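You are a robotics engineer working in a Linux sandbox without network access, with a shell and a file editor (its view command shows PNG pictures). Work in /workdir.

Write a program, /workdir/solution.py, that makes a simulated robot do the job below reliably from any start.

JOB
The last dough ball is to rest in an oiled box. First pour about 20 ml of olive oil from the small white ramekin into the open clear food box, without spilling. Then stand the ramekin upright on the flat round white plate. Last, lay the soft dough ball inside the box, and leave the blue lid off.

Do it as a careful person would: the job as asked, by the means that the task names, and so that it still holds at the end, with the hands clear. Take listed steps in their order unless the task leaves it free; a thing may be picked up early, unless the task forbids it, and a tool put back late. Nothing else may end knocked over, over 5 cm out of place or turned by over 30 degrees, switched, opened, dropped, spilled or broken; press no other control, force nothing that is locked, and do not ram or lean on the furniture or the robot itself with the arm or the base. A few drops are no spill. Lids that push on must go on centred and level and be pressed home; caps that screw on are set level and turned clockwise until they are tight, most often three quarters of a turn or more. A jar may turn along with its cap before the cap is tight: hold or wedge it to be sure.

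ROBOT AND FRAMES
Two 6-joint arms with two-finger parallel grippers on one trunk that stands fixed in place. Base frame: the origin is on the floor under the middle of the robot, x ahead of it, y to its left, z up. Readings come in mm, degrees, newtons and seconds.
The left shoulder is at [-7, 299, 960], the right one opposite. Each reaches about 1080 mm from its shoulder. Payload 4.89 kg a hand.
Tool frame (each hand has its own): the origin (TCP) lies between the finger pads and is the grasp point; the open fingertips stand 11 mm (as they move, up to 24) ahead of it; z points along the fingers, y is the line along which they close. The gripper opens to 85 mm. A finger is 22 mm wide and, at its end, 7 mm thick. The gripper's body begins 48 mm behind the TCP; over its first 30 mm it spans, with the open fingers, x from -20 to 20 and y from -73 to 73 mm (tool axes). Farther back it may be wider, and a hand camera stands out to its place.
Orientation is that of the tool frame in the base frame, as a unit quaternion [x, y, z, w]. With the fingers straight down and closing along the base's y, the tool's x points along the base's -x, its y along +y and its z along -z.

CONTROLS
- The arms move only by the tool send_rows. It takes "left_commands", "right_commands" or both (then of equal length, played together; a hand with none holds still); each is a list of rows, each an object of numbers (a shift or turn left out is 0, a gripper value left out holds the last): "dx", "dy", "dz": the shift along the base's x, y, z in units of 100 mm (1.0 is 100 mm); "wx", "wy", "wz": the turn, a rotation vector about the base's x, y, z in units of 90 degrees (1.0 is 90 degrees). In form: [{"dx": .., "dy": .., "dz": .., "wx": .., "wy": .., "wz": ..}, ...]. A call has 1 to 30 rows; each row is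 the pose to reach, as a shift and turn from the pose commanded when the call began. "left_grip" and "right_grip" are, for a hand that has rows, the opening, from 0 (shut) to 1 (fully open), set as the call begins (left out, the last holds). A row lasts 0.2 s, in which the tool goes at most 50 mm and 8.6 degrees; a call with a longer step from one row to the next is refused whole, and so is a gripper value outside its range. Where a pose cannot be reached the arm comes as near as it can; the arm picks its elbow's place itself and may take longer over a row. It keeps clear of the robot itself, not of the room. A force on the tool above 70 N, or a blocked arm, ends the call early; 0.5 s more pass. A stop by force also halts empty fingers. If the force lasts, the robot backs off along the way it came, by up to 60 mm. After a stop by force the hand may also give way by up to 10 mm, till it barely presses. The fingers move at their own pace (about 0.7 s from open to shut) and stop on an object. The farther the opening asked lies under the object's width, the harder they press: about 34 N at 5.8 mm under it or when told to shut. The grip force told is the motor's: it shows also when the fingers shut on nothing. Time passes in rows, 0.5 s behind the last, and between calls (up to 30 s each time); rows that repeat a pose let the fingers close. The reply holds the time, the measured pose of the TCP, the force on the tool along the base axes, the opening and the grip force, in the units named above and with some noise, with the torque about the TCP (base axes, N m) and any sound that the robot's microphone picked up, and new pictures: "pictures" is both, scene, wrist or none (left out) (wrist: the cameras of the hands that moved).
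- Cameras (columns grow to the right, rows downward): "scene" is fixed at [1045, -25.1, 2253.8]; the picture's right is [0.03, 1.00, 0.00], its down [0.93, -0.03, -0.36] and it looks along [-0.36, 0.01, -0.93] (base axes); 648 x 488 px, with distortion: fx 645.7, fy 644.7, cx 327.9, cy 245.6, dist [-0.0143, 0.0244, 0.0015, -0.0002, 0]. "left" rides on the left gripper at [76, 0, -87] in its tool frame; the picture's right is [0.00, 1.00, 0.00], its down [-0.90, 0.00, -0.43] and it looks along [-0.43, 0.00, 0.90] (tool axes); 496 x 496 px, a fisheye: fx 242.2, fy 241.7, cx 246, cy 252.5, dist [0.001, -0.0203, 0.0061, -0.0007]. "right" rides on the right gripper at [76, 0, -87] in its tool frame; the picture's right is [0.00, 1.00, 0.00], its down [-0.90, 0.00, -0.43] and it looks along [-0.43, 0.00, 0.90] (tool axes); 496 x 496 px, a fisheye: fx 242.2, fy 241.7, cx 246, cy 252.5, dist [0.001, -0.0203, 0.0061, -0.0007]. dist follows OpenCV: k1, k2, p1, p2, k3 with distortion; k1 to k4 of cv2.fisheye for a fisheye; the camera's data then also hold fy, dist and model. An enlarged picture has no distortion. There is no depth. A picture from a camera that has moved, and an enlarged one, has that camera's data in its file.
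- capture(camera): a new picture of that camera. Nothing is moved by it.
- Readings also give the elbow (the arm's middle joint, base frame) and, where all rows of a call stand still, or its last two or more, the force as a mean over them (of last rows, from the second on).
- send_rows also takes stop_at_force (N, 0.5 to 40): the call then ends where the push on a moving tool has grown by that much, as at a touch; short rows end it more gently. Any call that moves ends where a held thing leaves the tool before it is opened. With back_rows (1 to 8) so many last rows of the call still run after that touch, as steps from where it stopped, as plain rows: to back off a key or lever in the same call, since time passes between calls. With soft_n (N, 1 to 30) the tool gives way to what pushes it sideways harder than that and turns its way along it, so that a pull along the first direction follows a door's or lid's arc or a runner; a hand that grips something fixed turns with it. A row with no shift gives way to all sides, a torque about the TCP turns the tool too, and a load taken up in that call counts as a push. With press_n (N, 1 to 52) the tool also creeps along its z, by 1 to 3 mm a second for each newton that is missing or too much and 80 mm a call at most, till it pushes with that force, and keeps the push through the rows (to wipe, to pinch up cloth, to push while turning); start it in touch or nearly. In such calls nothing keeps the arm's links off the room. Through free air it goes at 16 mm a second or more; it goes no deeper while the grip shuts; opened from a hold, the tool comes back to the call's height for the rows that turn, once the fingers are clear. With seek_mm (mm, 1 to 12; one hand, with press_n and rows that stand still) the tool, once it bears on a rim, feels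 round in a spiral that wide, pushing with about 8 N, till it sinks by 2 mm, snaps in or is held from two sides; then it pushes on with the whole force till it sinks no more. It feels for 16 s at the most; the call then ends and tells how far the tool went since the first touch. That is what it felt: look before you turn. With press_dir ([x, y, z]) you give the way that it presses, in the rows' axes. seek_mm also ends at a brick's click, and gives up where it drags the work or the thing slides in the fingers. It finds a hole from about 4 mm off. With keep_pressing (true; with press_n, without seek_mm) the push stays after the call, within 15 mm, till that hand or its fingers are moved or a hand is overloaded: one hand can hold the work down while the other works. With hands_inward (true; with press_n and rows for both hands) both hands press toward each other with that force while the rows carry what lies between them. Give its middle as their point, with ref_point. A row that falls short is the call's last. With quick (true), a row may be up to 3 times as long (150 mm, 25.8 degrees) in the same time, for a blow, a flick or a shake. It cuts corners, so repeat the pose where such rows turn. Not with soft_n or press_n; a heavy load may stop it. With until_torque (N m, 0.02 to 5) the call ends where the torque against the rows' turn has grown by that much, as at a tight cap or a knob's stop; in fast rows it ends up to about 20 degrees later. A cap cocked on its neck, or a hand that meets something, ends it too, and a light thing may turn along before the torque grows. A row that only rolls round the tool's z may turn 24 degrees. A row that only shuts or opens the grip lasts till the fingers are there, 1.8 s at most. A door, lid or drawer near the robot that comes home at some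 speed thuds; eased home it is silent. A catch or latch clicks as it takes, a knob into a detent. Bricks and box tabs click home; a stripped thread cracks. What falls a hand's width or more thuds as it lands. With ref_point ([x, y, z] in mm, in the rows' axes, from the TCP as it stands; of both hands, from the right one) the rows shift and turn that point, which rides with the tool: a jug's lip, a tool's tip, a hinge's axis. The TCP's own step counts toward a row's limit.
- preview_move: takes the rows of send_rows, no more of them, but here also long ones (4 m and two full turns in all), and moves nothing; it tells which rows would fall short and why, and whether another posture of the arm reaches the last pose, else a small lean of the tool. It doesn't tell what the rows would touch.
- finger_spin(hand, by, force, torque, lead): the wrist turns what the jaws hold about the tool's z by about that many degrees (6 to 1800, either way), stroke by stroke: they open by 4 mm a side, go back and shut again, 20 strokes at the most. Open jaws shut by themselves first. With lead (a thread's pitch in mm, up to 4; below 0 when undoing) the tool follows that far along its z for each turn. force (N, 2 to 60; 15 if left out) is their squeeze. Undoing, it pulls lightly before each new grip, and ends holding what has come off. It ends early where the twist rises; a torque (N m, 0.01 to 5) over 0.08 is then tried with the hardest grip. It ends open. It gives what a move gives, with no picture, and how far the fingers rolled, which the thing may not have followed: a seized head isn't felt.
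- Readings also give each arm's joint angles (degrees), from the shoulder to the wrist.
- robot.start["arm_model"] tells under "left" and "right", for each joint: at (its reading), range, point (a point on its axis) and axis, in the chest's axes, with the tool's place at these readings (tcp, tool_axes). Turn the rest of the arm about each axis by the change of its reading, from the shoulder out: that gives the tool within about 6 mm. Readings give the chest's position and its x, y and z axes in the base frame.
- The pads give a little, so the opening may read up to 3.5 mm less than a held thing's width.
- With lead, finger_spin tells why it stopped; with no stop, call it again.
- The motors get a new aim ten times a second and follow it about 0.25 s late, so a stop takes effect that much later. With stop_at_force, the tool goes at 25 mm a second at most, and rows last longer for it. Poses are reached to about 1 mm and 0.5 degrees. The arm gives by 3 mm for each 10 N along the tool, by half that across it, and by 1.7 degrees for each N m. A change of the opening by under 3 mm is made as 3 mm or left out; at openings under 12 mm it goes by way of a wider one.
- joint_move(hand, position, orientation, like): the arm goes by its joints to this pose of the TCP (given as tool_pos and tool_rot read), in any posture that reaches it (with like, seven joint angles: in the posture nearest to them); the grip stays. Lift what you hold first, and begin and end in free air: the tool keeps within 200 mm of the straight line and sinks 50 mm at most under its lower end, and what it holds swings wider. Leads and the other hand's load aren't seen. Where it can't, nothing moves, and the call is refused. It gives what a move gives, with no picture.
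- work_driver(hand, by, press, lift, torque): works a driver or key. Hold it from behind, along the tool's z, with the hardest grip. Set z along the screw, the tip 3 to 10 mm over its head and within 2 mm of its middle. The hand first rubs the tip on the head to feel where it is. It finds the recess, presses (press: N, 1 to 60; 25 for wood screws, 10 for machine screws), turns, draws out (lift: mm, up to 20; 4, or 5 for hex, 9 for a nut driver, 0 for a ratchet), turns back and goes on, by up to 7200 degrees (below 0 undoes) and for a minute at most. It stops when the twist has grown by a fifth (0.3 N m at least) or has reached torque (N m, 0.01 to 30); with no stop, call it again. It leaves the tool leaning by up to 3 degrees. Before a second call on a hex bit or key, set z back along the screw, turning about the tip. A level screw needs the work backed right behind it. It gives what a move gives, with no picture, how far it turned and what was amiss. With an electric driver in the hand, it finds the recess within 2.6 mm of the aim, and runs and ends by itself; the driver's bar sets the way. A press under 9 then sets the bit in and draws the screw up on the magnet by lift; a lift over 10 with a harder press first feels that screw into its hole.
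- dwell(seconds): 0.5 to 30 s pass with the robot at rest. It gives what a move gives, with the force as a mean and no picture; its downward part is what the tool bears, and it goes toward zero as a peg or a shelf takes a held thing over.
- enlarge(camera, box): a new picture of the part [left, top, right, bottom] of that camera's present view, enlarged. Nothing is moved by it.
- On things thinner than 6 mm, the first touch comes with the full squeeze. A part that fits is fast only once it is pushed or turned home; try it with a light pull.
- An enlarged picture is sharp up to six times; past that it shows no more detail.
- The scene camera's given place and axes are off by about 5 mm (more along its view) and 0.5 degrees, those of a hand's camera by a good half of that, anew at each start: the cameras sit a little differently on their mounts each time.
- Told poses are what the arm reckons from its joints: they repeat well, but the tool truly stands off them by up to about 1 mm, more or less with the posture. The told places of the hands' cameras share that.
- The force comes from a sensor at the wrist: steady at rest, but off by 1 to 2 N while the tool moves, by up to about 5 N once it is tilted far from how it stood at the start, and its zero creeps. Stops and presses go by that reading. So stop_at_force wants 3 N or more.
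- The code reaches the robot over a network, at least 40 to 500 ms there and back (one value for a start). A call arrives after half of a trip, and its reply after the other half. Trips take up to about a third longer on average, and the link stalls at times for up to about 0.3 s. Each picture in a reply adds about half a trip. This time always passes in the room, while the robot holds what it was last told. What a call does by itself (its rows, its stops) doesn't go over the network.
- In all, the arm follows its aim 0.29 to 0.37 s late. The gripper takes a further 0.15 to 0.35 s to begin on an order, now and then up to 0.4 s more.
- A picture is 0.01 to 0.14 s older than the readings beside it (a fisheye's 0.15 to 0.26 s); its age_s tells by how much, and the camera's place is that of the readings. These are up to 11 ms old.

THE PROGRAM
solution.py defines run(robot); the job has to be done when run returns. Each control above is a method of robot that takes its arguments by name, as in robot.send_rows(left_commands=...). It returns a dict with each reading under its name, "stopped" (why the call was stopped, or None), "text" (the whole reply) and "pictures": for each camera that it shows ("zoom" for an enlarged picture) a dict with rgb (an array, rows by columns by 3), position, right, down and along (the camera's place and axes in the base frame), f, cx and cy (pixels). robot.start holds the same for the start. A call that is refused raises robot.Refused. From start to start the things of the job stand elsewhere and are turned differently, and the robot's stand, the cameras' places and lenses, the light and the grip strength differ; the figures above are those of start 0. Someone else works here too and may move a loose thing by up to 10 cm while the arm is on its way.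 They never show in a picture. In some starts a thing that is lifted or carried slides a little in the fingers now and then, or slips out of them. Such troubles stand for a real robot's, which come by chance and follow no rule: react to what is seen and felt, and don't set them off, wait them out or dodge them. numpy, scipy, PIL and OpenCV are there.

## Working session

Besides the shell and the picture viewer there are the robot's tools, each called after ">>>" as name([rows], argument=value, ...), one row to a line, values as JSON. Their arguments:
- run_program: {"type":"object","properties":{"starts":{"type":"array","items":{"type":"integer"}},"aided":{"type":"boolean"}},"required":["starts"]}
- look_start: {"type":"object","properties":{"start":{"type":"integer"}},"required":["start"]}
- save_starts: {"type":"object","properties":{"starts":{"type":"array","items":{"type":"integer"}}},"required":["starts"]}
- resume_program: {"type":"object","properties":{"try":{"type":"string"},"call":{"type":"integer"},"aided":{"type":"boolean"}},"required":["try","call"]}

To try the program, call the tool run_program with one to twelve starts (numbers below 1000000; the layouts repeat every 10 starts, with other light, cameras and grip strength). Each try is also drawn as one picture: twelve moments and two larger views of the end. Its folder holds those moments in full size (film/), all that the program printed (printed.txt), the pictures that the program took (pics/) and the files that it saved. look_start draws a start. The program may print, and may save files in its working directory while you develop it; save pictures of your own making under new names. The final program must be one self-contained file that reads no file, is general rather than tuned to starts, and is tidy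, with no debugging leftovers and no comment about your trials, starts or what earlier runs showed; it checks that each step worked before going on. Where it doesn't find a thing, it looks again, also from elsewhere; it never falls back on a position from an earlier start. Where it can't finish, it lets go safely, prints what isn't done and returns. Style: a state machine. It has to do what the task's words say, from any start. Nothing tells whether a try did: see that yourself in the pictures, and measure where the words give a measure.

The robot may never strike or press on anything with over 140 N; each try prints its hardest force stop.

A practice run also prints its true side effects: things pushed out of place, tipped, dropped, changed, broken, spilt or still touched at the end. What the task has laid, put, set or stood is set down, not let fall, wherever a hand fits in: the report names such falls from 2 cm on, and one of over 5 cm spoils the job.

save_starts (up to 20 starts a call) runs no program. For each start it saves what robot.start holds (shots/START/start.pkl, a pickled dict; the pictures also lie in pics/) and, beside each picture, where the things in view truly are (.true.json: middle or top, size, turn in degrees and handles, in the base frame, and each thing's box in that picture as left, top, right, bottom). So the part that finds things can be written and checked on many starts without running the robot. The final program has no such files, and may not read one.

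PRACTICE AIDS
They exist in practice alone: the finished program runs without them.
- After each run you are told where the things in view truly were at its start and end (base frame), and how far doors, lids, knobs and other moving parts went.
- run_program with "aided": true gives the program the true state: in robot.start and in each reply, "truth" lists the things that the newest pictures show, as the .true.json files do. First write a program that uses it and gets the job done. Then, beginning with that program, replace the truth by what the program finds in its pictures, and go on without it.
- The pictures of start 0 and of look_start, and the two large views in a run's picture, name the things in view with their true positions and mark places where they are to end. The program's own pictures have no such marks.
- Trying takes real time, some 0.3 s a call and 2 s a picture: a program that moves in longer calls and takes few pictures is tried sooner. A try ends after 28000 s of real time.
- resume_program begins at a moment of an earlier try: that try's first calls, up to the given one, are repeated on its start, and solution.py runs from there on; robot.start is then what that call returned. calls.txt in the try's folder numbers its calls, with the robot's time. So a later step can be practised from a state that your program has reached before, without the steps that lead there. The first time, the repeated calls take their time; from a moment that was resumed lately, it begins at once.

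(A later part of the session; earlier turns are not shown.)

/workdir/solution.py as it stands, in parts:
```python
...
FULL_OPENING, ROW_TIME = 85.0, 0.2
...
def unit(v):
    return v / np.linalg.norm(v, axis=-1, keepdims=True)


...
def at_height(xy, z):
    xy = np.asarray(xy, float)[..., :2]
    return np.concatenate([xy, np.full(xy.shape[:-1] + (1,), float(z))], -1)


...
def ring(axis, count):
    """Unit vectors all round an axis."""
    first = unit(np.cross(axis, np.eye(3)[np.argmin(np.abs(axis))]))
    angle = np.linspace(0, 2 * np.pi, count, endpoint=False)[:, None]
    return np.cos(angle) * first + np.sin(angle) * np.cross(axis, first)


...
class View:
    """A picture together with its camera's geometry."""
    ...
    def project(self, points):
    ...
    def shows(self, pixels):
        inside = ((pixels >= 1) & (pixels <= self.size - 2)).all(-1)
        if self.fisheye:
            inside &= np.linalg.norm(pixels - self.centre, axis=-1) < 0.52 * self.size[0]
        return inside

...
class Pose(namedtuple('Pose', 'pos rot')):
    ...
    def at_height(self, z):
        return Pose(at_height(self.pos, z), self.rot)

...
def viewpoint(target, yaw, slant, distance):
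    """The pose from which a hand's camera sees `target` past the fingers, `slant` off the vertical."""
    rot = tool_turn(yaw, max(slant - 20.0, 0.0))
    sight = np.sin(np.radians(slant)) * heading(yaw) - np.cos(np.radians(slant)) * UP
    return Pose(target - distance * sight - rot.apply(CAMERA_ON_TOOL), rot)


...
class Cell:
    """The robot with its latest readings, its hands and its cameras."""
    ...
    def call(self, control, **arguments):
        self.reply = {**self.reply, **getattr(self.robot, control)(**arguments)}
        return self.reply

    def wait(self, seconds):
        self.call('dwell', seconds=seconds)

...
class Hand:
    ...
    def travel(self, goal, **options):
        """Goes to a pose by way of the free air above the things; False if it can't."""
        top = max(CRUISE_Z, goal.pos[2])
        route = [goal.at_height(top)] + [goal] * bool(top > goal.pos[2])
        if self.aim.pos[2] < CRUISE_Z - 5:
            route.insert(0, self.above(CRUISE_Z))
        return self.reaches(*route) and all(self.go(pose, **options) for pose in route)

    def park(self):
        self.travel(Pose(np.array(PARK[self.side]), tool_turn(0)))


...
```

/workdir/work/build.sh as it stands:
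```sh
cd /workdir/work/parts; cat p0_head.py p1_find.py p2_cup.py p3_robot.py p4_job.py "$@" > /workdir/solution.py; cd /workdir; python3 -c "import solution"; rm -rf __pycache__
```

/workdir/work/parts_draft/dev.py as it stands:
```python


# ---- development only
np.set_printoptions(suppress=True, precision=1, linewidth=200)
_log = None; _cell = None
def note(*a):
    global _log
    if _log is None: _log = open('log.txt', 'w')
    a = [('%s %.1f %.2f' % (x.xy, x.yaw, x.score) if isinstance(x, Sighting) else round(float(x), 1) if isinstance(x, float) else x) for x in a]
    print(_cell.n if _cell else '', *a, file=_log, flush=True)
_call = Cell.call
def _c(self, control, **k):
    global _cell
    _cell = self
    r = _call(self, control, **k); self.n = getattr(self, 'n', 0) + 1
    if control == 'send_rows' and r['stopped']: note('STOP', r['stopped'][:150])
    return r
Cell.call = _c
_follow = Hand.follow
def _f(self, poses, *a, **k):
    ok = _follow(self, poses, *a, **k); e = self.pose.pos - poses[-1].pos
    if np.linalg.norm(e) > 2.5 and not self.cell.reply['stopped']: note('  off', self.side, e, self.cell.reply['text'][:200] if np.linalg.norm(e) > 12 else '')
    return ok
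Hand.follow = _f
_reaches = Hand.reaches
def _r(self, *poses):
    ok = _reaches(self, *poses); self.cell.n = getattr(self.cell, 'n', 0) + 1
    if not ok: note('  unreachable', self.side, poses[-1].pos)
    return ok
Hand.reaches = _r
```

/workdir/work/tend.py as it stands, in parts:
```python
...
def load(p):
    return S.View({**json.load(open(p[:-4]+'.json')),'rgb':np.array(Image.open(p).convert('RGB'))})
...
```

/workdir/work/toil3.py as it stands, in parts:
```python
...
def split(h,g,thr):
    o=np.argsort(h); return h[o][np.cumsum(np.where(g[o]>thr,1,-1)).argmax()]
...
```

View /workdir/work/s72114.png

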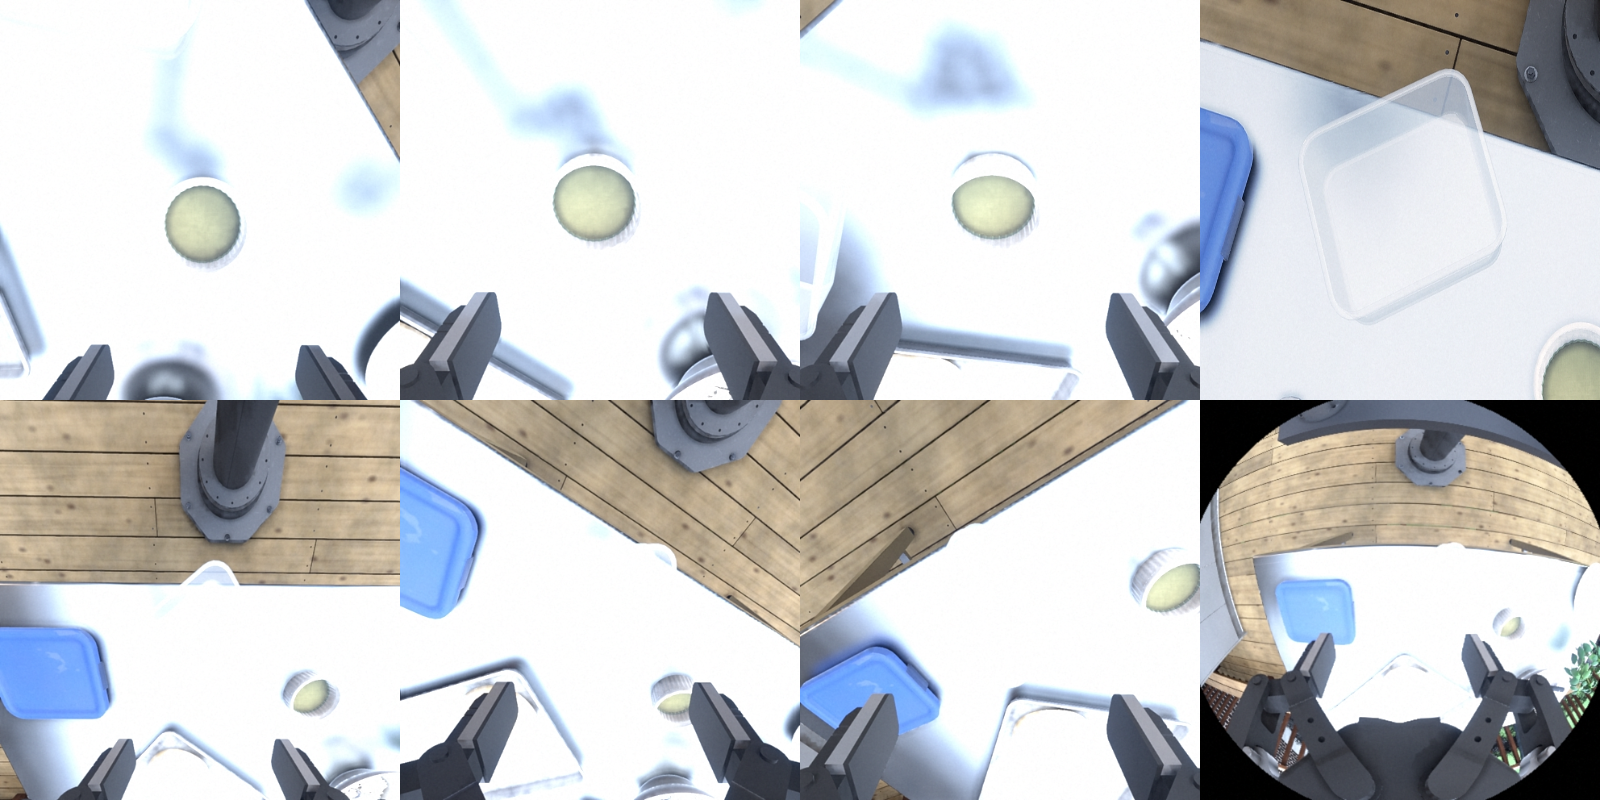

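```bash
cd /workdir && cat work/expo.py; cat work/tend.py; cat > work/expo2.py <<'EOF'
import glob,os,cv2,numpy as np,json,sys,re
sys.path.insert(0,'/workdir')
import solution as S
rows={}
dirs=glob.glob('/workdir/runs/*_start*')+glob.glob('/workdir/shots/*')
for d in dirs:
    n=int(re.findall(r'\d+',d)[-1])
    if n in rows: continue
    r=[]
    for cam in('scene','left','right'):
        f=glob.glob(d+f'/pics/000_{cam}.png')
        if not f: break
        p=json.load(open(f[0][:-4]+'.json')); p['rgb']=cv2.imread(f[0])[...,::-1]
        v=S.View(p)
        xy=np.stack(np.meshgrid(np.arange(560,760,8.),np.arange(-300,300,8.)),-1).reshape(-1,2)
        px=v.project(S.at_height(xy,900)); ok=v.shows(px); px=px[ok].astype(int)
        c=p['rgb'][px[:,1],px[:,0]]
        r.append(np.percentile(c,70,axis=0))
    else: rows[n]=np.array(r)
print(len(rows))
for i,cam in enumerate(('scene','left','right')):
    o=sorted(rows,key=lambda n:-rows[n][i].min())
    print(cam,'bright',[(n,*rows[n][i].astype(int).tolist()) for n in o[:8]])
    print(cam,'dark',[(n,*rows[n][i].astype(int).tolist()) for n in o[-4:]])
    print(cam,np.percentile([rows[n][i].min() for n in o],[5,25,50,75,95]))
EOF
python3 work/expo2.py; ls shots/0 shots/0/pics
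```

```text
import sys; sys.path.insert(0,'work')
from fit0 import *
for s in (0,21,22,23,24,25,26,27,28,29):
    out=[]
    for n in ('l_plate','l_obs','r_box','r_obs','r_dough'):
        z=pickle.load(open(f'runs/008_start{s}/{n}.pkl','rb')); f=pickle.load(open(f'runs/008_start{s}/{n}_f.pkl','rb'))
        u,v=np.meshgrid(np.arange(5,496,10),np.arange(5,496,10)); q=np.c_[u.ravel(),v.ravel()]
        X=back(z,q.astype(float),900); w=project(f,X)
        a=z['rgb'][q[:,1],q[:,0]].mean(1); b=map_coordinates(f['rgb'].mean(2),w.T[::-1],order=1)
        out.append('%s z%3d/%3d f%3d/%3d all%3d'%(n,a.mean(),np.percentile(a,80),b.mean(),np.percentile(b,80),f['rgb'].mean()))
    print(s,' | '.join(out))
import sys, json, glob, re; sys.path.insert(0,'/workdir')
import numpy as np; from PIL import Image
import solution as S
def load(p):
    return S.View({**json.load(open(p[:-4]+'.json')),'rgb':np.array(Image.open(p).convert('RGB'))})
def truth(n):
    d=json.load(open(glob.glob(f'/workdir/shots/{n%10}/**/*scene.true.json',recursive=True)[0]))
    return {t['name']:np.array(t['centre']) for t in d['things']}
if __name__=='__main__':
  for shape in [(76,58,58),(76,54,54),(80,56,56),(72,56,56),(76,58,45),(80,60,60)]:
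    S.DOUGH_ONCE_PINCHED=shape; out=[]
    for d in sorted(glob.glob('/workdir/runs/015_start3*')):
        n=int(d[-2:]); t=truth(n); v=load(sorted(glob.glob(d+'/pics/*.png'))[-1])
        box=t['food box'][:2]
        f=list(S.find_dough(v,box,115.0))
        out.append('%.2f(%d)'%(f[0].score,S.gap(f[0].xy,box)))
    print(shape,*out)
166
scene bright [(59, 255, 255, 255), (48, 250, 252, 255), (56, 250, 252, 255), (92, 249, 247, 255), (633, 247, 253, 255), (606069, 242, 238, 241), (1230, 238, 248, 253), (36, 237, 242, 244)]
scene dark [(51, 192, 204, 220), (37, 191, 202, 216), (90128, 186, 196, 207), (31, 255, 210, 185)]
scene [196.5  210.   219.   225.   236.75]
left bright [(1598, 255, 255, 255), (24, 255, 255, 255), (25674, 255, 255, 255), (43, 255, 255, 255), (633, 255, 255, 255), (39, 255, 255, 255), (4411, 255, 255, 255), (47, 255, 255, 255)]
left dark [(73587, 192, 192, 191), (207, 191, 194, 198), (28, 190, 196, 205), (777773, 188, 194, 203)]
left [202.5  217.25 229.   242.75 255.  ]
right bright [(90, 255, 255, 255), (108, 255, 255, 255), (11, 255, 255, 255), (37, 255, 255, 255), (69, 255, 255, 255), (92, 255, 255, 255), (65, 255, 255, 255), (19, 255, 255, 255)]
right dark [(5, 195, 202, 208), (10313, 224, 203, 194), (39, 169, 172, 175), (33, 40, 41, 43)]
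right [203.25 223.   232.   244.   255.  ]
shots/0:
pics
start.pkl

shots/0/pics:
000_left.json
000_left.png
000_left.true.json
000_right.json
000_right.png
000_right.true.json
000_scene.json
000_scene.png
000_scene.true.json
```

View /workdir/runs/039_start64321/film.png

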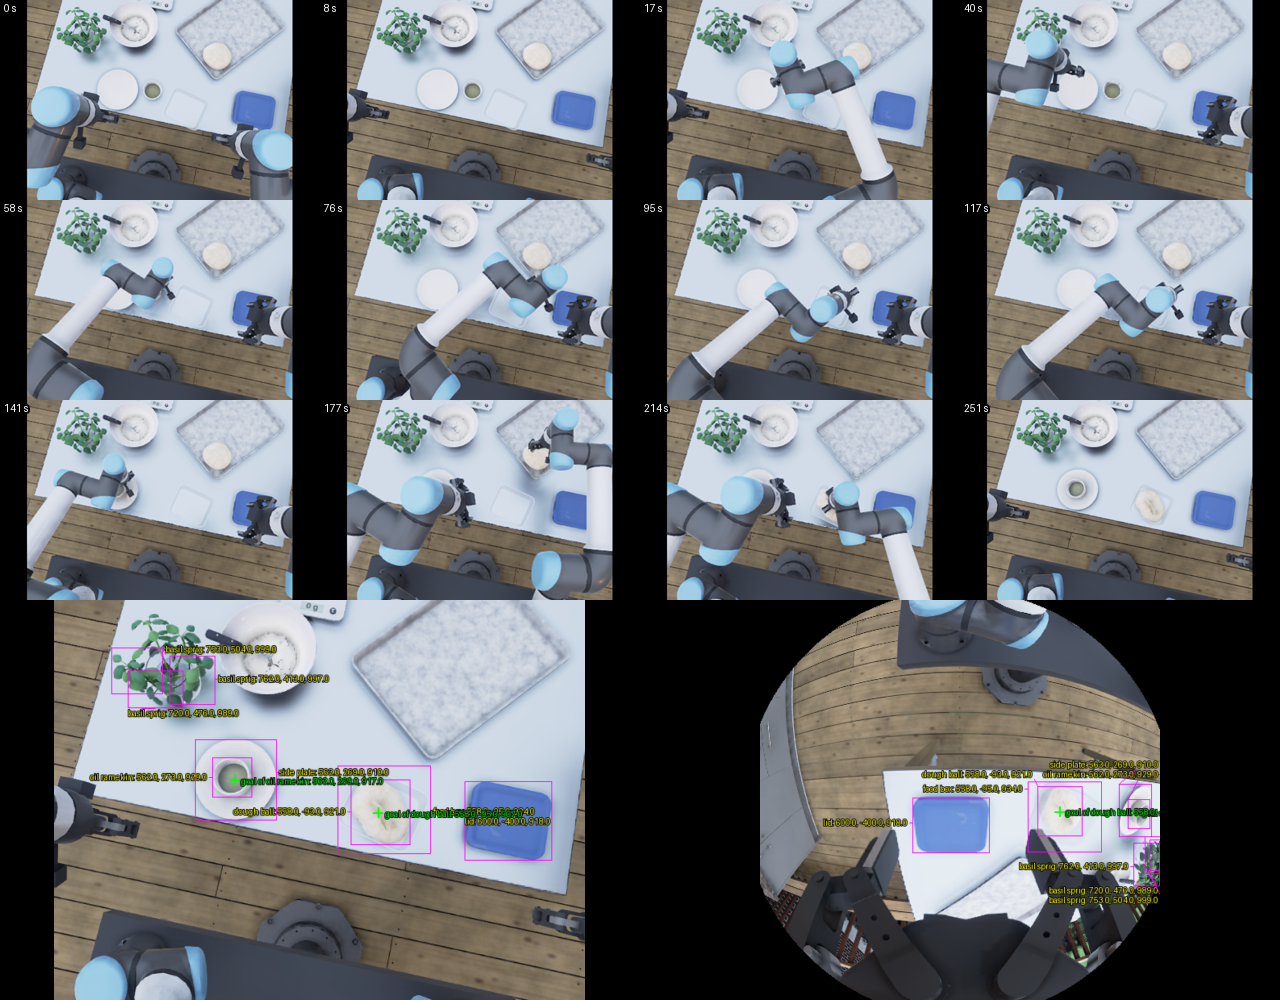

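```bash
cd /workdir && cat > work/expo3.py <<'EOF'
import glob,os,cv2,numpy as np,json,sys,re
rows={}
for d in sorted(glob.glob('/workdir/runs/03[2-9]_start*')+glob.glob('/workdir/runs/02[6-7]_start*')):
    n=int(re.findall(r'\d+',d)[-1])
    if n in rows: continue
    sc=np.array(json.load(open(d+'/pics/000_scene.json'))['position'])
    z=sorted(glob.glob(d+'/pics/*_zoom.png'))
    hand=[];scene=[]
    for f in z:
        p=json.load(open(f[:-4]+'.json')); im=cv2.imread(f)
        rec=(np.percentile(im.min(-1),80),(im.min(-1)>=253).mean(),f.split('/')[-1][:3])
        (scene if np.linalg.norm(sc-p['position'])<1 else hand).append(rec)
    rows[n]=(d.split('/')[-1],scene,hand)
for n,(d,s,h) in sorted(rows.items(),key=lambda kv:-max(x[1] for x in kv[1][1]+kv[1][2]))[:22]:
    print(d,'scene',' '.join('%d'%(100*x[1]) for x in s[:5]),'| hand',' '.join('%d'%(100*x[1]) for x in h[:42]))
print(len(rows))
EOF
python3 work/expo3.py
python3 - <<'EOF'
import cv2,numpy as np,glob
d='/workdir/runs/039_start64321/film/'
f=sorted(glob.glob(d+'*.png'))
t=[cv2.resize(cv2.imread(x)[150:380,280:560],(420,345)) for x in f[1:5]]
cv2.imwrite('/workdir/work/s64321.png',np.hstack(t)); print(f[1:5], cv2.imread(f[0]).shape)
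EOF
```

```text
039_start72114 scene 0 0 0 0 0 | hand 67 68 60 30 42 41 67 69 60 29 43 38 66 69 63 31 40 40 71 66 52 29 39 42 65 31 41 41 30 41 40 32 42 43 29 41 42
038_start4411 scene 0 0 0 0 0 | hand 0 0 0 52 29 61 29 18 22 26 21 0 13 0 17 25 28 0 28 23 20 34 46 0 0 28 0 20 36 0 0
032_start89 scene 0 0 0 0 0 | hand 0 60 4 8 14 0 0 0 0 0 0 0 0 37 0 32 31 17 0 0 0 0 0 0 0 0 8 40 0 1 0 0 9 0
026_start62 scene 0 0 0 0 0 | hand 9 0 0 48 4 8 4 7 9 0 4 3 0 0 0 0 0 0 0 0 0 0 0 0 0 0 2
037_start19 scene 0 0 0 0 0 | hand 0 0 47 0 0 0 0 0 0 0 2 8 0 0 0 0 0 0 0 0 0 0 0 0 0 0 0 0 0 0 0 20 0 0 0 0 0 0 0 0 0 0
026_start70 scene 0 0 0 0 0 | hand 0 0 39 0 0 0 0 0 0 0 0 0 0 0 0 0 0 0 0 0 0 0 0 0 0 0 0
026_start60 scene 0 0 0 0 0 | hand 0 0 0 0 0 0 0 0 0 0 0 0 0 0 0 0 0 0 0 0 28 0 0 0 0 0 0
033_start104 scene 0 0 0 0 0 | hand 1 0 1 0 0 0 0 0 0 0 0 0 0 0 0 0 0 0 0 0 0 0 0 0 0 0 23 0 0 24 0
026_start65 scene 0 0 0 0 0 | hand 0 0 0 0 3 0 0 0 0 0 0 4 0 1 20 0 0 0 22 24 10 2 0 0 0 0 0 4
026_start69 scene 0 0 0 0 0 | hand 0 2 1 0 0 0 0 0 0 23 0 1 0 0 0 0 0 0 0 0 0 0 0 0 0 3 0
034_start1230 scene 0 1 20 0 12 | hand 0 0 2 0 0 2 0 0 0 0 0 0 0 0 0 0 0 0 0 0 0 0 0 0 0 0 0 0 0 0
039_start1598 scene 0 0 0 0 0 | hand 0 0 0 0 1 0 0 0 6 0 8 0 0 0 4 0 0 0 0 0 0 0 0 0 0 0 19 0 0 0
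038_start211888 scene 0 0 0 0 0 | hand 7 0 0 0 0 0 0 0 0 0 0 0 0 0 0 0 0 18 0 0 0 0 0 0 0 0 0 0 0 0
038_start450001 scene 0 0 0 0 0 | hand 0 0 0 0 0 0 0 0 7 0 0 0 6 0 6 0 0 0 0 0 0 0 0 0 0 0 0 17 0 0
038_start10777 scene 0 2 1 0 1 | hand 0 0 0 0 15 0 0 0 0 2 0 0 0 0 0 0 0 0 0 0 0 0 0 0 0 0 0 0 0 0
027_start85 scene 0 0 0 0 0 | hand 11 0 0 1 2 0 0 0 0 0 3 2 0 0 0 0 4 1 0 0 0 1 0 0 15 0 0 0
038_start633 scene 2 5 0 2 0 | hand 0 0 0 0 12 2 0 0 0 1 0 0 2 0 1 0 0 0 0 0 0 0 0 0 0 0 0 11 0 0 0
032_start92 scene 0 0 0 0 11 | hand 0 0 0 0 0 0 0 0 0 0 0 0 0 0 0 0 0 0 0 0 0 0 0 0 0 0 0 0 0 0 0 0
027_start81 scene 0 0 0 0 0 | hand 0 0 0 0 0 0 10 0 0 0 0 7 0 0 0 0 0 0 0 0 0 0 0 0 0 0 0 0 0 0 0 0 0 0 0
034_start51246 scene 0 0 0 0 0 | hand 0 0 0 1 9 0 0 1 2 0 0 0 0 0 3 0 0 0 0 0 0 0 0 0 0 0 0 0 0 0
039_start5150 scene 0 0 0 0 0 | hand 0 0 0 0 0 1 0 0 7 0 0 0 0 0 8 0 0 0 0 0 0 0 0 0 0 0 0 0 0 0 0
032_start94 scene 0 0 0 0 0 | hand 0 0 0 1 0 0 0 1 0 0 0 0 0 0 0 0 8 0 0 0 0 0 0 0 0 0 0 0 0 0
91
['/workdir/runs/039_start64321/film/01_8s.png', '/workdir/runs/039_start64321/film/02_17s.png', '/workdir/runs/039_start64321/film/03_40s.png', '/workdir/runs/039_start64321/film/04_58s.png'] (400, 640, 3)
```

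View /workdir/work/s64321.png

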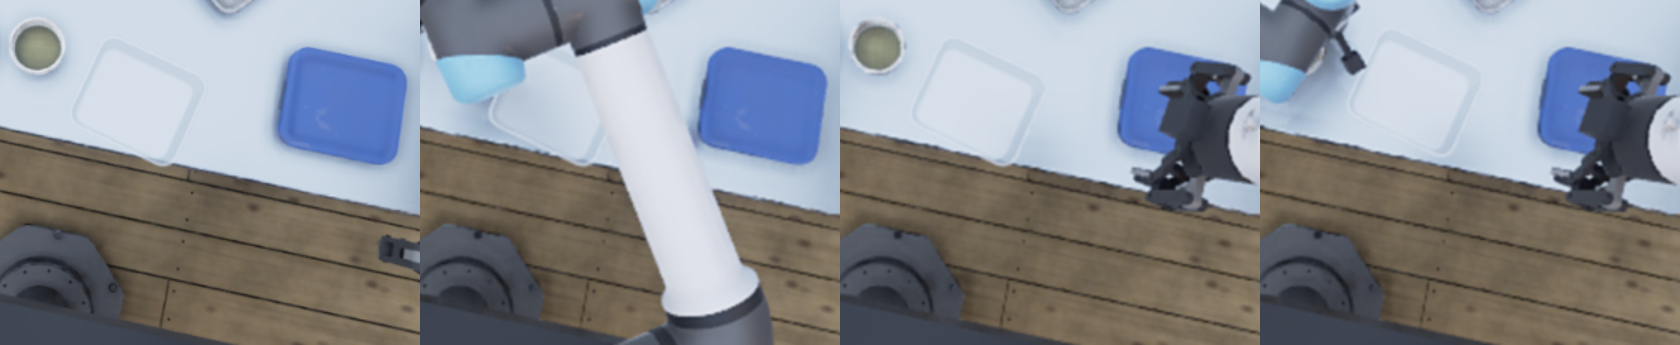

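```bash
cd /workdir && cp solution.py work/solution_v038.py && cat work/parts/dev.py && cat work/parts/inject.py | head -90 && cat > work/parts/probe.py <<'EOF'


def run(robot):
    cell = Cell(robot)
    box = np.array([591.0, -130.0, 940.0])
    cell.left.park(); cell.right.park()
    hand = cell.right
    def stat(tag, reply, key):
        pic = reply['pictures'][key]
        v = View(pic)
        px = v.project(np.array([[591., -130, 903], [650, -400, 930], [682, 78, 915], [700, -230, 900]]))
        out = []
        for p in px:
            if v.shows(p):
                x, y = p.astype(int)
                out.append(v.rgb[max(y-2, 0):y+3, max(x-2, 0):x+3].mean((0, 1)).round().astype(int).tolist())
            else:
                out.append(None)
        print(tag, 'mean %.0f clip %.2f' % (v.rgb.mean(), (v.rgb.min(-1) >= 253).mean()), out)
    for view in ((0, 10, 320), (0, 10, 220), (30, 45, 300), (80, 33, 480), (0, 60, 300)):
        if not hand.travel(viewpoint(box, *view), opening=FULL_OPENING):
            print('no', view); continue
        stat(f'{view} full', cell.call('capture', camera='right'), 'right')
        lens = cell.lens('right')
        for radius in (212, 130, 60):
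            outline = lens.project(box + radius * ring(unit(box - lens.origin), 24))
            low, high = np.maximum(outline.min(0), 0), np.minimum(outline.max(0), lens.size)
            try:
                stat(f'{view} r{radius}', cell.call('enlarge', camera='right', box=[int(v) for v in (*low, *high)]), 'zoom')
            except robot.Refused as e:
                print(e)
    cell.wait(5)
    stat('later full', cell.call('capture', camera='right'), 'right')
EOF
sh work/build.sh probe.py
```

```text
# ---- development only
np.set_printoptions(suppress=True, precision=1, linewidth=200)
_log = None; _n = 0
def note(*a):
    global _log
    if _log is None: _log = open('log.txt', 'w')
    a = [('%s %.1f %.2f' % (x.xy, x.yaw, x.score) if isinstance(x, Sighting) else round(float(x), 1) if isinstance(x, float) else x) for x in a]
    print(_n, *a, file=_log, flush=True)
def _wrap(owner, name, after):
    f = owner[name] if isinstance(owner, dict) else getattr(owner, name)
    def g(*a, **k):
        r = f(*a, **k); after(r, *a, **k); return r
    g.__name__ = name
    if isinstance(owner, dict): owner[name] = g
    else: setattr(owner, name, g)
def _called(r, self, control, **k):
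    global _n; _n += 1
    if control == 'send_rows' and r['stopped']: note('STOP', r['stopped'][:110])
    if control == 'send_rows' and 'out of reach' in r['text']: note('SHORT', r['text'][r['text'].find('out of reach')-12:][:200])
_wrap(Cell, 'call', _called)
def _reached(ok, self, *poses):
    global _n; _n += 1
    if not ok: note('  unreachable', self.side, poses[-1].pos)
_wrap(Hand, 'reaches', _reached)
def _followed(ok, self, poses, *a, **k):
    e = self.pose.pos - poses[-1].pos
    if (np.linalg.norm(e) > 8 or not ok) and not self.cell.reply['stopped']: note('  off', self.side, e, self.cell.reply['text'][-600:] if not ok else '')
_wrap(Hand, 'follow', _followed)
_wrap(Hand, 'touch', lambda r, self, *a: note('touch', self.side, r, self.pose.pos))
_wrap(Hand, 'lift_force', lambda r, self: note('force', r, 'open', self.opening, 'grip', self.reading('grasp_force')))
_wrap(Tracker, 'spot', lambda r, self, thing, camera, *a: note('spot', thing.name, camera, r))
_wrap(Tracker, 'moved', lambda r, self, thing, *a: r and note('MOVED', thing.name))
_wrap(Tracker, 'align_scene_camera', lambda r, self, *a: note('offsets', self.cell.offsets))
_wrap(globals(), 'oil_readings', lambda r, view, cup: note('oil', np.array(r), 'cup', np.round(cup.rim, 2).tolist(), np.round(cup.axis, 5).tolist()))
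_wrap(CupFit, 'best', lambda x, fit, span: note('fit', span, (fit.support(x) * 10).round(), 'x', x, 'rim z', fit.cup(x).rim[2], 'tilt', angle_between(fit.cup(x).axis, UP)))
_wrap(Job, 'look_in_hand', lambda r, self: note('  held', self.held.rim, self.held.axis[:2] * 57.3, self.left.opening, self.left.reading('grasp_force')))
def _state(name):
    f = getattr(Job, name)
    def g(self):
        note('==', name)
        try: return f(self)
        except (Setback, Unfinished) as e:
            note('!!', e); raise
    setattr(Job, name, g)
for _s in 'survey look_at_ramekin look_at_dough take_ramekin carry_to_box gauge_oil pour stand_ramekin check_ramekin take_dough lay_dough check_dough let_go'.split(): _state(_s)


# ---- fault injection, development only
import os, re
_m = re.findall(r'start(\d+)', os.getcwd() + ' ' + os.path.realpath('.'))
_START = int(_m[-1]) if _m else None
_done = set()
def _once(key):
    if key in _done: return False
    _done.add(key); note('INJECT', key); return True
def _before(owner, name, f):
    g = getattr(owner, name)
    def h(self, *a, **k):
        f(self, *a, **k); return g(self, *a, **k)
    setattr(owner, name, h)
def _fool(job, thing, dx, dy, dyaw=0):
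    s = job.things[thing]; job.things[thing] = Sighting(s.xy + [dx, dy], s.yaw + dyaw, s.score)
def _scenario(k):
    if k == 0:   # the ramekin slips out after the short lift; the dough after its first lift
        n = [0]
        def a(job):
            n[0] += 1
            if n[0] == 2 and _once('slip cup'): job.left.set_opening(20); job.left.go(job.left.aim.shifted(20 * UP)); job.left.set_opening(0)
        _before(Job, 'check_hold', a)
        def b(job):
            if job.pinch and job.right.aim.pos[2] < 1010 and _once('slip dough'): job.right.set_opening(70, 2); job.right.go(job.right.aim.shifted(20 * UP)); job.right.set_opening(PINCH_GAP); job.cell.wait(.6)
        _before(Job, 'grips_dough', b)
    if k == 1:   # setbacks while holding, over the box
        def a(job):
            if abs(angle_between(job.cup_now().axis, UP) - 38) < 6 and _once('setback at brink'): raise Setback('injected')
        _before(Job, 'check_hold', a)
        def b(job):
            if job.things.inside_box(job.right.aim.pos) > 30 and _once('setback over box'): raise Setback('injected')
        _before(Job, 'check_carrying', b)
    if k == 2:   # the ramekin and the dough are not where they were measured
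        _wrap(Job, 'choose_lip_heading', lambda r, job: _once('cup') and _fool(job, RAMEKIN, -40, 80))
        _wrap(Job, 'choose_pinch', lambda r, job: _once('dough') and _fool(job, DOUGH, -80, 50))
    if k == 3:   # the box and the plate are not where they were measured when the hand arrives
        _wrap(Job, 'box_moved', lambda r, job: _once('box') and _fool(job, BOX, 70, 60, 10))
        _wrap(Job, 'plate_moved', lambda r, job: _once('plate') and _fool(job, PLATE, 20, -90))
        g = Tracker.moved
        def m(t, thing, cameras, hand=None):
            r = g(t, thing, cameras, hand)
            if thing is BOX and hand and hand.side == 'left' and _once('box2'): t[BOX] = t[BOX]._replace(xy=t[BOX].xy + [40, -50])
            return r
        Tracker.moved = m
    if k == 4:   # the scene camera shows nothing
        g = Cell.view
        def v(cell, camera, picture):
            return g(cell, camera, {**picture, 'rgb': np.full_like(picture['rgb'], 128)} if camera == 'scene' else picture)
        Cell.view = v
    if k == 5: globals()['OIL_WANTED'] = 28.0
    if k == 6: globals()['OIL_WANTED'] = 8.0
    if k == 7:   # small moves
        _wrap(Job, 'choose_lip_heading', lambda r, job: _once('cup') and _fool(job, RAMEKIN, 18, -12))
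        _wrap(Job, 'box_moved', lambda r, job: _once('box') and _fool(job, BOX, 0, -30))
        _wrap(Job, 'plate_moved', lambda r, job: _once('plate') and _fool(job, PLATE, 25, 10))
        _wrap(Job, 'choose_pinch', lambda r, job: _once('dough') and _fool(job, DOUGH, -10, 25))
        g = Tracker.moved
        def m(t, thing, cameras, hand=None):
            r = g(t, thing, cameras, hand)
            if thing is BOX and hand and hand.side == 'left' and _once('box2'): t[BOX] = t[BOX]._replace(xy=t[BOX].xy + [0, 25])
            return r
        Tracker.moved = m
    if k == 8:   # setbacks at the plate, and a give-up with the dough in hand
        _wrap(Job, 'plate_moved', lambda r, job: job.cup_now().rim[2] < 1000 and _once('plate') and (_ for _ in ()).throw(Setback('injected')))
        def b(job):
            if _once('give up'): raise Unfinished('injected')
        _before(Job, 'check_carrying', b)
    if k == 9:   # the dough slips out on its way, and the ramekin is set down off the plate
        def b(job):
            if _once('slip dough') or (_START % 2 and _once('slip dough 2')): job.right.go(job.right.aim.shifted(-50 * UP)); job.right.set_opening(70, 2); job.right.go(job.right.aim.shifted(50 * UP)); job.right.set_opening(PINCH_GAP); job.cell.wait(.6)
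        _before(Job, 'check_carrying', b)
        def a(job):
            if _once('setback after pour'): raise Setback('injected')
        _before(Job, 'stand_ramekin', a)
_run = run
def run(robot):
    if _START is None: print(os.getcwd()); return
    _scenario((_START // 10 + _START) % 10); print('scenario', (_START // 10 + _START) % 10)
    _run(robot)
```

>>> run_program(starts=[72114,7744])

```text
start 72114: the program ran to its end; ended at 48 s after 40 calls; force stops 0; side effects: none; picture: runs/040_start72114/film.png
truly, at the start (base frame, mm): oil ramekin middle [682.0, 78.0, 923.0], turned 179.0 degrees; food box middle [591.0, -130.0, 934.0], turned -54.0 degrees; side plate middle [580.0, 417.0, 910.0], turned 174.0 degrees; dough ball middle [885.0, -179.0, 917.0]; lid middle [650.0, -400.0, 918.0], turned -90.0 degrees
truly, at the end (base frame, mm): oil ramekin middle [682.0, 78.0, 923.0], turned 179.0 degrees; food box middle [591.0, -130.0, 934.0], turned -54.0 degrees; side plate middle [580.0, 417.0, 910.0], turned 174.0 degrees; dough ball middle [885.0, -179.0, 917.0]; lid middle [650.0, -400.0, 918.0], turned -90.0 degrees
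(0, 10, 320) full mean 154 clip 0.27 [[254, 254, 254], [127, 180, 254], [235, 240, 211], [254, 255, 255]]
(0, 10, 320) r212 mean 191 clip 0.30 [[255, 255, 255], [117, 168, 255], [234, 239, 202], [255, 255, 255]]
(0, 10, 320) r130 mean 226 clip 0.64 [[254, 254, 254], None, None, [254, 254, 255]]
(0, 10, 320) r60 mean 254 clip 0.91 [[255, 255, 254], None, None, None]
(0, 10, 220) full mean 161 clip 0.32 [[254, 254, 254], [122, 179, 254], [239, 244, 210], [255, 254, 255]]
(0, 10, 220) r212 mean 136 clip 0.11 [[238, 251, 255], [99, 146, 248], [197, 202, 172], [254, 254, 254]]
(0, 10, 220) r130 mean 209 clip 0.47 [[255, 254, 254], None, [230, 237, 197], [255, 255, 255]]
(0, 10, 220) r60 mean 254 clip 0.81 [[246, 255, 254], None, None, None]
(30, 45, 300) full mean 143 clip 0.23 [[254, 254, 254], [155, 208, 254], [232, 239, 252], [255, 255, 255]]
(30, 45, 300) r212 mean 175 clip 0.33 [[255, 255, 255], None, [181, 188, 204], [255, 255, 255]]
(30, 45, 300) r130 mean 224 clip 0.65 [[255, 255, 255], None, [181, 187, 202], [255, 255, 254]]
(30, 45, 300) r60 mean 254 clip 0.92 [[255, 255, 255], None, None, None]
(80, 33, 480) full mean 144 clip 0.26 [[254, 254, 254], [169, 221, 254], [234, 240, 221], [255, 255, 255]]
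(80, 33, 480) r212 mean 208 clip 0.46 [[255, 254, 254], None, [212, 217, 186], [254, 254, 254]]
(80, 33, 480) r130 mean 241 clip 0.74 [[255, 255, 255], None, None, [255, 255, 255]]
(80, 33, 480) r60 mean 254 clip 0.93 [[254, 255, 255], None, None, None]
(0, 60, 300) full mean 129 clip 0.18 [[255, 255, 255], [139, 194, 255], [204, 209, 223], [255, 255, 254]]
(0, 60, 300) r212 mean 146 clip 0.19 [[254, 254, 254], [114, 162, 254], [184, 188, 199], [254, 255, 255]]
(0, 60, 300) r130 mean 198 clip 0.50 [[254, 255, 254], None, None, [254, 255, 254]]
(0, 60, 300) r60 mean 251 clip 0.81 [[254, 254, 254], None, None, None]
later full mean 130 clip 0.18 [[254, 254, 255], [140, 194, 254], [205, 211, 225], [255, 255, 255]]

start 7744: the program ran to its end; ended at 33 s after 40 calls; force stops 0; side effects: none; picture: runs/040_start7744/film.png
truly, at the start (base frame, mm): oil ramekin middle [682.0, 78.0, 923.0], turned 179.0 degrees; food box middle [591.0, -130.0, 934.0], turned -54.0 degrees; side plate middle [580.0, 417.0, 910.0], turned 174.0 degrees; dough ball middle [885.0, -179.0, 917.0]; basil sprig middle [812.0, 413.0, 997.0], turned -111.0 degrees; basil sprig middle [770.0, 476.0, 989.0], turned -85.0 degrees; lid middle [650.0, -400.0, 918.0], turned -90.0 degrees; basil sprig middle [803.0, 504.0, 999.0], turned -103.0 degrees
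truly, at the end (base frame, mm): oil ramekin middle [682.0, 78.0, 923.0], turned 179.0 degrees; food box middle [591.0, -130.0, 934.0], turned -54.0 degrees; side plate middle [580.0, 417.0, 910.0], turned 174.0 degrees; dough ball middle [885.0, -179.0, 917.0]; lid middle [650.0, -400.0, 918.0], turned -90.0 degrees
(0, 10, 320) full mean 134 clip 0.01 [[234, 241, 250], [96, 135, 217], [186, 188, 156], [239, 245, 252]]
(0, 10, 320) r212 mean 139 clip 0.00 [[195, 206, 217], [75, 107, 184], [151, 153, 126], [207, 215, 226]]
(0, 10, 320) r130 mean 192 clip 0.00 [[206, 216, 229], None, None, [220, 229, 241]]
(0, 10, 320) r60 mean 212 clip 0.00 [[192, 202, 214], None, None, None]
(0, 10, 220) full mean 124 clip 0.00 [[191, 200, 212], [76, 111, 188], [154, 155, 134], [211, 217, 226]]
(0, 10, 220) r212 mean 106 clip 0.00 [[183, 195, 210], [74, 108, 189], [151, 152, 134], [211, 220, 231]]
(0, 10, 220) r130 mean 172 clip 0.00 [[185, 198, 214], None, [164, 165, 135], [220, 230, 240]]
(0, 10, 220) r60 mean 220 clip 0.00 [[184, 196, 211], None, None, None]
(30, 45, 300) full mean 99 clip 0.00 [[212, 216, 224], [89, 120, 189], [135, 137, 146], [205, 210, 218]]
(30, 45, 300) r212 mean 141 clip 0.00 [[221, 228, 237], None, [127, 127, 136], [218, 227, 238]]
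(30, 45, 300) r130 mean 186 clip 0.00 [[216, 224, 233], None, [123, 125, 134], [213, 221, 232]]
(30, 45, 300) r60 mean 205 clip 0.00 [[202, 209, 218], None, None, None]
(80, 33, 480) full mean 104 clip 0.00 [[219, 224, 230], [102, 133, 203], [165, 166, 159], [214, 220, 228]]
(80, 33, 480) r212 mean 162 clip 0.00 [[212, 219, 228], None, [170, 171, 159], [206, 215, 225]]
(80, 33, 480) r130 mean 214 clip 0.00 [[238, 245, 254], None, None, [231, 240, 251]]
(80, 33, 480) r60 mean 221 clip 0.00 [[218, 224, 233], None, None, None]
(0, 60, 300) full mean 94 clip 0.00 [[215, 221, 228], [88, 120, 194], [147, 146, 152], [202, 209, 218]]
(0, 60, 300) r212 mean 112 clip 0.00 [[209, 216, 225], [81, 114, 190], [130, 128, 133], [200, 209, 218]]
(0, 60, 300) r130 mean 154 clip 0.00 [[204, 211, 220], None, None, [193, 202, 212]]
(0, 60, 300) r60 mean 207 clip 0.00 [[217, 225, 234], None, None, None]
later full mean 97 clip 0.00 [[222, 228, 235], [91, 125, 200], [153, 152, 159], [207, 214, 223]]
```

>>> save_starts(starts=[1000,1001,1002,1003,1004,1005,1006,1007,1008,1009,1010,1011,1012,1013,1014,1015,1016,1017,1018,1019])

```text
shots/1000: start.pkl, pics/000_scene.true.json, pics/000_right.true.json, pics/000_left.true.json
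shots/1001: start.pkl, pics/000_scene.true.json, pics/000_right.true.json, pics/000_left.true.json
shots/1002: start.pkl, pics/000_scene.true.json, pics/000_right.true.json, pics/000_left.true.json
shots/1003: start.pkl, pics/000_scene.true.json, pics/000_right.true.json, pics/000_left.true.json
shots/1004: start.pkl, pics/000_scene.true.json, pics/000_right.true.json, pics/000_left.true.json
shots/1005: start.pkl, pics/000_scene.true.json, pics/000_right.true.json, pics/000_left.true.json
shots/1006: start.pkl, pics/000_scene.true.json, pics/000_right.true.json, pics/000_left.true.json
shots/1007: start.pkl, pics/000_scene.true.json, pics/000_right.true.json, pics/000_left.true.json
shots/1008: start.pkl, pics/000_scene.true.json, pics/000_right.true.json, pics/000_left.true.json
shots/1009: start.pkl, pics/000_scene.true.json, pics/000_right.true.json, pics/000_left.true.json
shots/1010: start.pkl, pics/000_scene.true.json, pics/000_right.true.json, pics/000_left.true.json
shots/1011: start.pkl, pics/000_scene.true.json, pics/000_right.true.json, pics/000_left.true.json
shots/1012: start.pkl, pics/000_scene.true.json, pics/000_right.true.json, pics/000_left.true.json
shots/1013: start.pkl, pics/000_scene.true.json, pics/000_right.true.json, pics/000_left.true.json
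shots/1014: start.pkl, pics/000_scene.true.json, pics/000_right.true.json, pics/000_left.true.json
shots/1015: start.pkl, pics/000_scene.true.json, pics/000_right.true.json, pics/000_left.true.json
shots/1016: start.pkl, pics/000_scene.true.json, pics/000_right.true.json, pics/000_left.true.json
shots/1017: start.pkl, pics/000_scene.true.json, pics/000_right.true.json, pics/000_left.true.json
shots/1018: start.pkl, pics/000_scene.true.json, pics/000_right.true.json, pics/000_left.true.json
shots/1019: start.pkl, pics/000_scene.true.json, pics/000_right.true.json, pics/000_left.true.json
```

```bash
cd /workdir && sh work/build.sh && cmp solution.py work/solution_v038.py && echo same
```

```text
same
```

>>> save_starts(starts=[1020,1021,1022,1023,1024,1025,1026,1027,1028,1029,1030,1031,1032,1033,1034,1035,1036,1037,1038,1039])

```text
shots/1020: start.pkl, pics/000_scene.true.json, pics/000_right.true.json, pics/000_left.true.json
shots/1021: start.pkl, pics/000_scene.true.json, pics/000_right.true.json, pics/000_left.true.json
shots/1022: start.pkl, pics/000_scene.true.json, pics/000_right.true.json, pics/000_left.true.json
shots/1023: start.pkl, pics/000_scene.true.json, pics/000_right.true.json, pics/000_left.true.json
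shots/1024: start.pkl, pics/000_scene.true.json, pics/000_right.true.json, pics/000_left.true.json
shots/1025: start.pkl, pics/000_scene.true.json, pics/000_right.true.json, pics/000_left.true.json
shots/1026: start.pkl, pics/000_scene.true.json, pics/000_right.true.json, pics/000_left.true.json
shots/1027: start.pkl, pics/000_scene.true.json, pics/000_right.true.json, pics/000_left.true.json
shots/1028: start.pkl, pics/000_scene.true.json, pics/000_right.true.json, pics/000_left.true.json
shots/1029: start.pkl, pics/000_scene.true.json, pics/000_right.true.json, pics/000_left.true.json
shots/1030: start.pkl, pics/000_scene.true.json, pics/000_right.true.json, pics/000_left.true.json
shots/1031: start.pkl, pics/000_scene.true.json, pics/000_right.true.json, pics/000_left.true.json
shots/1032: start.pkl, pics/000_scene.true.json, pics/000_right.true.json, pics/000_left.true.json
shots/1033: start.pkl, pics/000_scene.true.json, pics/000_right.true.json, pics/000_left.true.json
shots/1034: start.pkl, pics/000_scene.true.json, pics/000_right.true.json, pics/000_left.true.json
shots/1035: start.pkl, pics/000_scene.true.json, pics/000_right.true.json, pics/000_left.true.json
shots/1036: start.pkl, pics/000_scene.true.json, pics/000_right.true.json, pics/000_left.true.json
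shots/1037: start.pkl, pics/000_scene.true.json, pics/000_right.true.json, pics/000_left.true.json
shots/1038: start.pkl, pics/000_scene.true.json, pics/000_right.true.json, pics/000_left.true.json
shots/1039: start.pkl, pics/000_scene.true.json, pics/000_right.true.json, pics/000_left.true.json
```

>>> save_starts(starts=[1040,1041,1042,1043,1044,1045,1046,1047,1048,1049,1050,1051,1052,1053,1054,1055,1056,1057,1058,1059])

```text
shots/1040: start.pkl, pics/000_scene.true.json, pics/000_right.true.json, pics/000_left.true.json
shots/1041: start.pkl, pics/000_scene.true.json, pics/000_right.true.json, pics/000_left.true.json
shots/1042: start.pkl, pics/000_scene.true.json, pics/000_right.true.json, pics/000_left.true.json
shots/1043: start.pkl, pics/000_scene.true.json, pics/000_right.true.json, pics/000_left.true.json
shots/1044: start.pkl, pics/000_scene.true.json, pics/000_right.true.json, pics/000_left.true.json
shots/1045: start.pkl, pics/000_scene.true.json, pics/000_right.true.json, pics/000_left.true.json
shots/1046: start.pkl, pics/000_scene.true.json, pics/000_right.true.json, pics/000_left.true.json
shots/1047: start.pkl, pics/000_scene.true.json, pics/000_right.true.json, pics/000_left.true.json
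shots/1048: start.pkl, pics/000_scene.true.json, pics/000_right.true.json, pics/000_left.true.json
shots/1049: start.pkl, pics/000_scene.true.json, pics/000_right.true.json, pics/000_left.true.json
shots/1050: start.pkl, pics/000_scene.true.json, pics/000_right.true.json, pics/000_left.true.json
shots/1051: start.pkl, pics/000_scene.true.json, pics/000_right.true.json, pics/000_left.true.json
shots/1052: start.pkl, pics/000_scene.true.json, pics/000_right.true.json, pics/000_left.true.json
shots/1053: start.pkl, pics/000_scene.true.json, pics/000_right.true.json, pics/000_left.true.json
shots/1054: start.pkl, pics/000_scene.true.json, pics/000_right.true.json, pics/000_left.true.json
shots/1055: start.pkl, pics/000_scene.true.json, pics/000_right.true.json, pics/000_left.true.json
shots/1056: start.pkl, pics/000_scene.true.json, pics/000_right.true.json, pics/000_left.true.json
shots/1057: start.pkl, pics/000_scene.true.json, pics/000_right.true.json, pics/000_left.true.json
shots/1058: start.pkl, pics/000_scene.true.json, pics/000_right.true.json, pics/000_left.true.json
shots/1059: start.pkl, pics/000_scene.true.json, pics/000_right.true.json, pics/000_left.true.json
```

>>> save_starts(starts=[1060,1061,1062,1063,1064,1065,1066,1067,1068,1069,1070,1071,1072,1073,1074,1075,1076,1077,1078,1079])

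```text
shots/1060: start.pkl, pics/000_scene.true.json, pics/000_right.true.json, pics/000_left.true.json
shots/1061: start.pkl, pics/000_scene.true.json, pics/000_right.true.json, pics/000_left.true.json
shots/1062: start.pkl, pics/000_scene.true.json, pics/000_right.true.json, pics/000_left.true.json
shots/1063: start.pkl, pics/000_scene.true.json, pics/000_right.true.json, pics/000_left.true.json
shots/1064: start.pkl, pics/000_scene.true.json, pics/000_right.true.json, pics/000_left.true.json
shots/1065: start.pkl, pics/000_scene.true.json, pics/000_right.true.json, pics/000_left.true.json
shots/1066: start.pkl, pics/000_scene.true.json, pics/000_right.true.json, pics/000_left.true.json
shots/1067: start.pkl, pics/000_scene.true.json, pics/000_right.true.json, pics/000_left.true.json
shots/1068: start.pkl, pics/000_scene.true.json, pics/000_right.true.json, pics/000_left.true.json
shots/1069: start.pkl, pics/000_scene.true.json, pics/000_right.true.json, pics/000_left.true.json
shots/1070: start.pkl, pics/000_scene.true.json, pics/000_right.true.json, pics/000_left.true.json
shots/1071: start.pkl, pics/000_scene.true.json, pics/000_right.true.json, pics/000_left.true.json
shots/1072: start.pkl, pics/000_scene.true.json, pics/000_right.true.json, pics/000_left.true.json
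shots/1073: start.pkl, pics/000_scene.true.json, pics/000_right.true.json, pics/000_left.true.json
shots/1074: start.pkl, pics/000_scene.true.json, pics/000_right.true.json, pics/000_left.true.json
shots/1075: start.pkl, pics/000_scene.true.json, pics/000_right.true.json, pics/000_left.true.json
shots/1076: start.pkl, pics/000_scene.true.json, pics/000_right.true.json, pics/000_left.true.json
shots/1077: start.pkl, pics/000_scene.true.json, pics/000_right.true.json, pics/000_left.true.json
shots/1078: start.pkl, pics/000_scene.true.json, pics/000_right.true.json, pics/000_left.true.json
shots/1079: start.pkl, pics/000_scene.true.json, pics/000_right.true.json, pics/000_left.true.json
```

>>> save_starts(starts=[1080,1081,1082,1083,1084,1085,1086,1087,1088,1089,1090,1091,1092,1093,1094,1095,1096,1097,1098,1099])

```text
shots/1080: start.pkl, pics/000_scene.true.json, pics/000_right.true.json, pics/000_left.true.json
shots/1081: start.pkl, pics/000_scene.true.json, pics/000_right.true.json, pics/000_left.true.json
shots/1082: start.pkl, pics/000_scene.true.json, pics/000_right.true.json, pics/000_left.true.json
shots/1083: start.pkl, pics/000_scene.true.json, pics/000_right.true.json, pics/000_left.true.json
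shots/1084: start.pkl, pics/000_scene.true.json, pics/000_right.true.json, pics/000_left.true.json
shots/1085: start.pkl, pics/000_scene.true.json, pics/000_right.true.json, pics/000_left.true.json
shots/1086: start.pkl, pics/000_scene.true.json, pics/000_right.true.json, pics/000_left.true.json
shots/1087: start.pkl, pics/000_scene.true.json, pics/000_right.true.json, pics/000_left.true.json
shots/1088: start.pkl, pics/000_scene.true.json, pics/000_right.true.json, pics/000_left.true.json
shots/1089: start.pkl, pics/000_scene.true.json, pics/000_right.true.json, pics/000_left.true.json
shots/1090: start.pkl, pics/000_scene.true.json, pics/000_right.true.json, pics/000_left.true.json
shots/1091: start.pkl, pics/000_scene.true.json, pics/000_right.true.json, pics/000_left.true.json
shots/1092: start.pkl, pics/000_scene.true.json, pics/000_right.true.json, pics/000_left.true.json
shots/1093: start.pkl, pics/000_scene.true.json, pics/000_right.true.json, pics/000_left.true.json
shots/1094: start.pkl, pics/000_scene.true.json, pics/000_right.true.json, pics/000_left.true.json
shots/1095: start.pkl, pics/000_scene.true.json, pics/000_right.true.json, pics/000_left.true.json
shots/1096: start.pkl, pics/000_scene.true.json, pics/000_right.true.json, pics/000_left.true.json
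shots/1097: start.pkl, pics/000_scene.true.json, pics/000_right.true.json, pics/000_left.true.json
shots/1098: start.pkl, pics/000_scene.true.json, pics/000_right.true.json, pics/000_left.true.json
shots/1099: start.pkl, pics/000_scene.true.json, pics/000_right.true.json, pics/000_left.true.json
```

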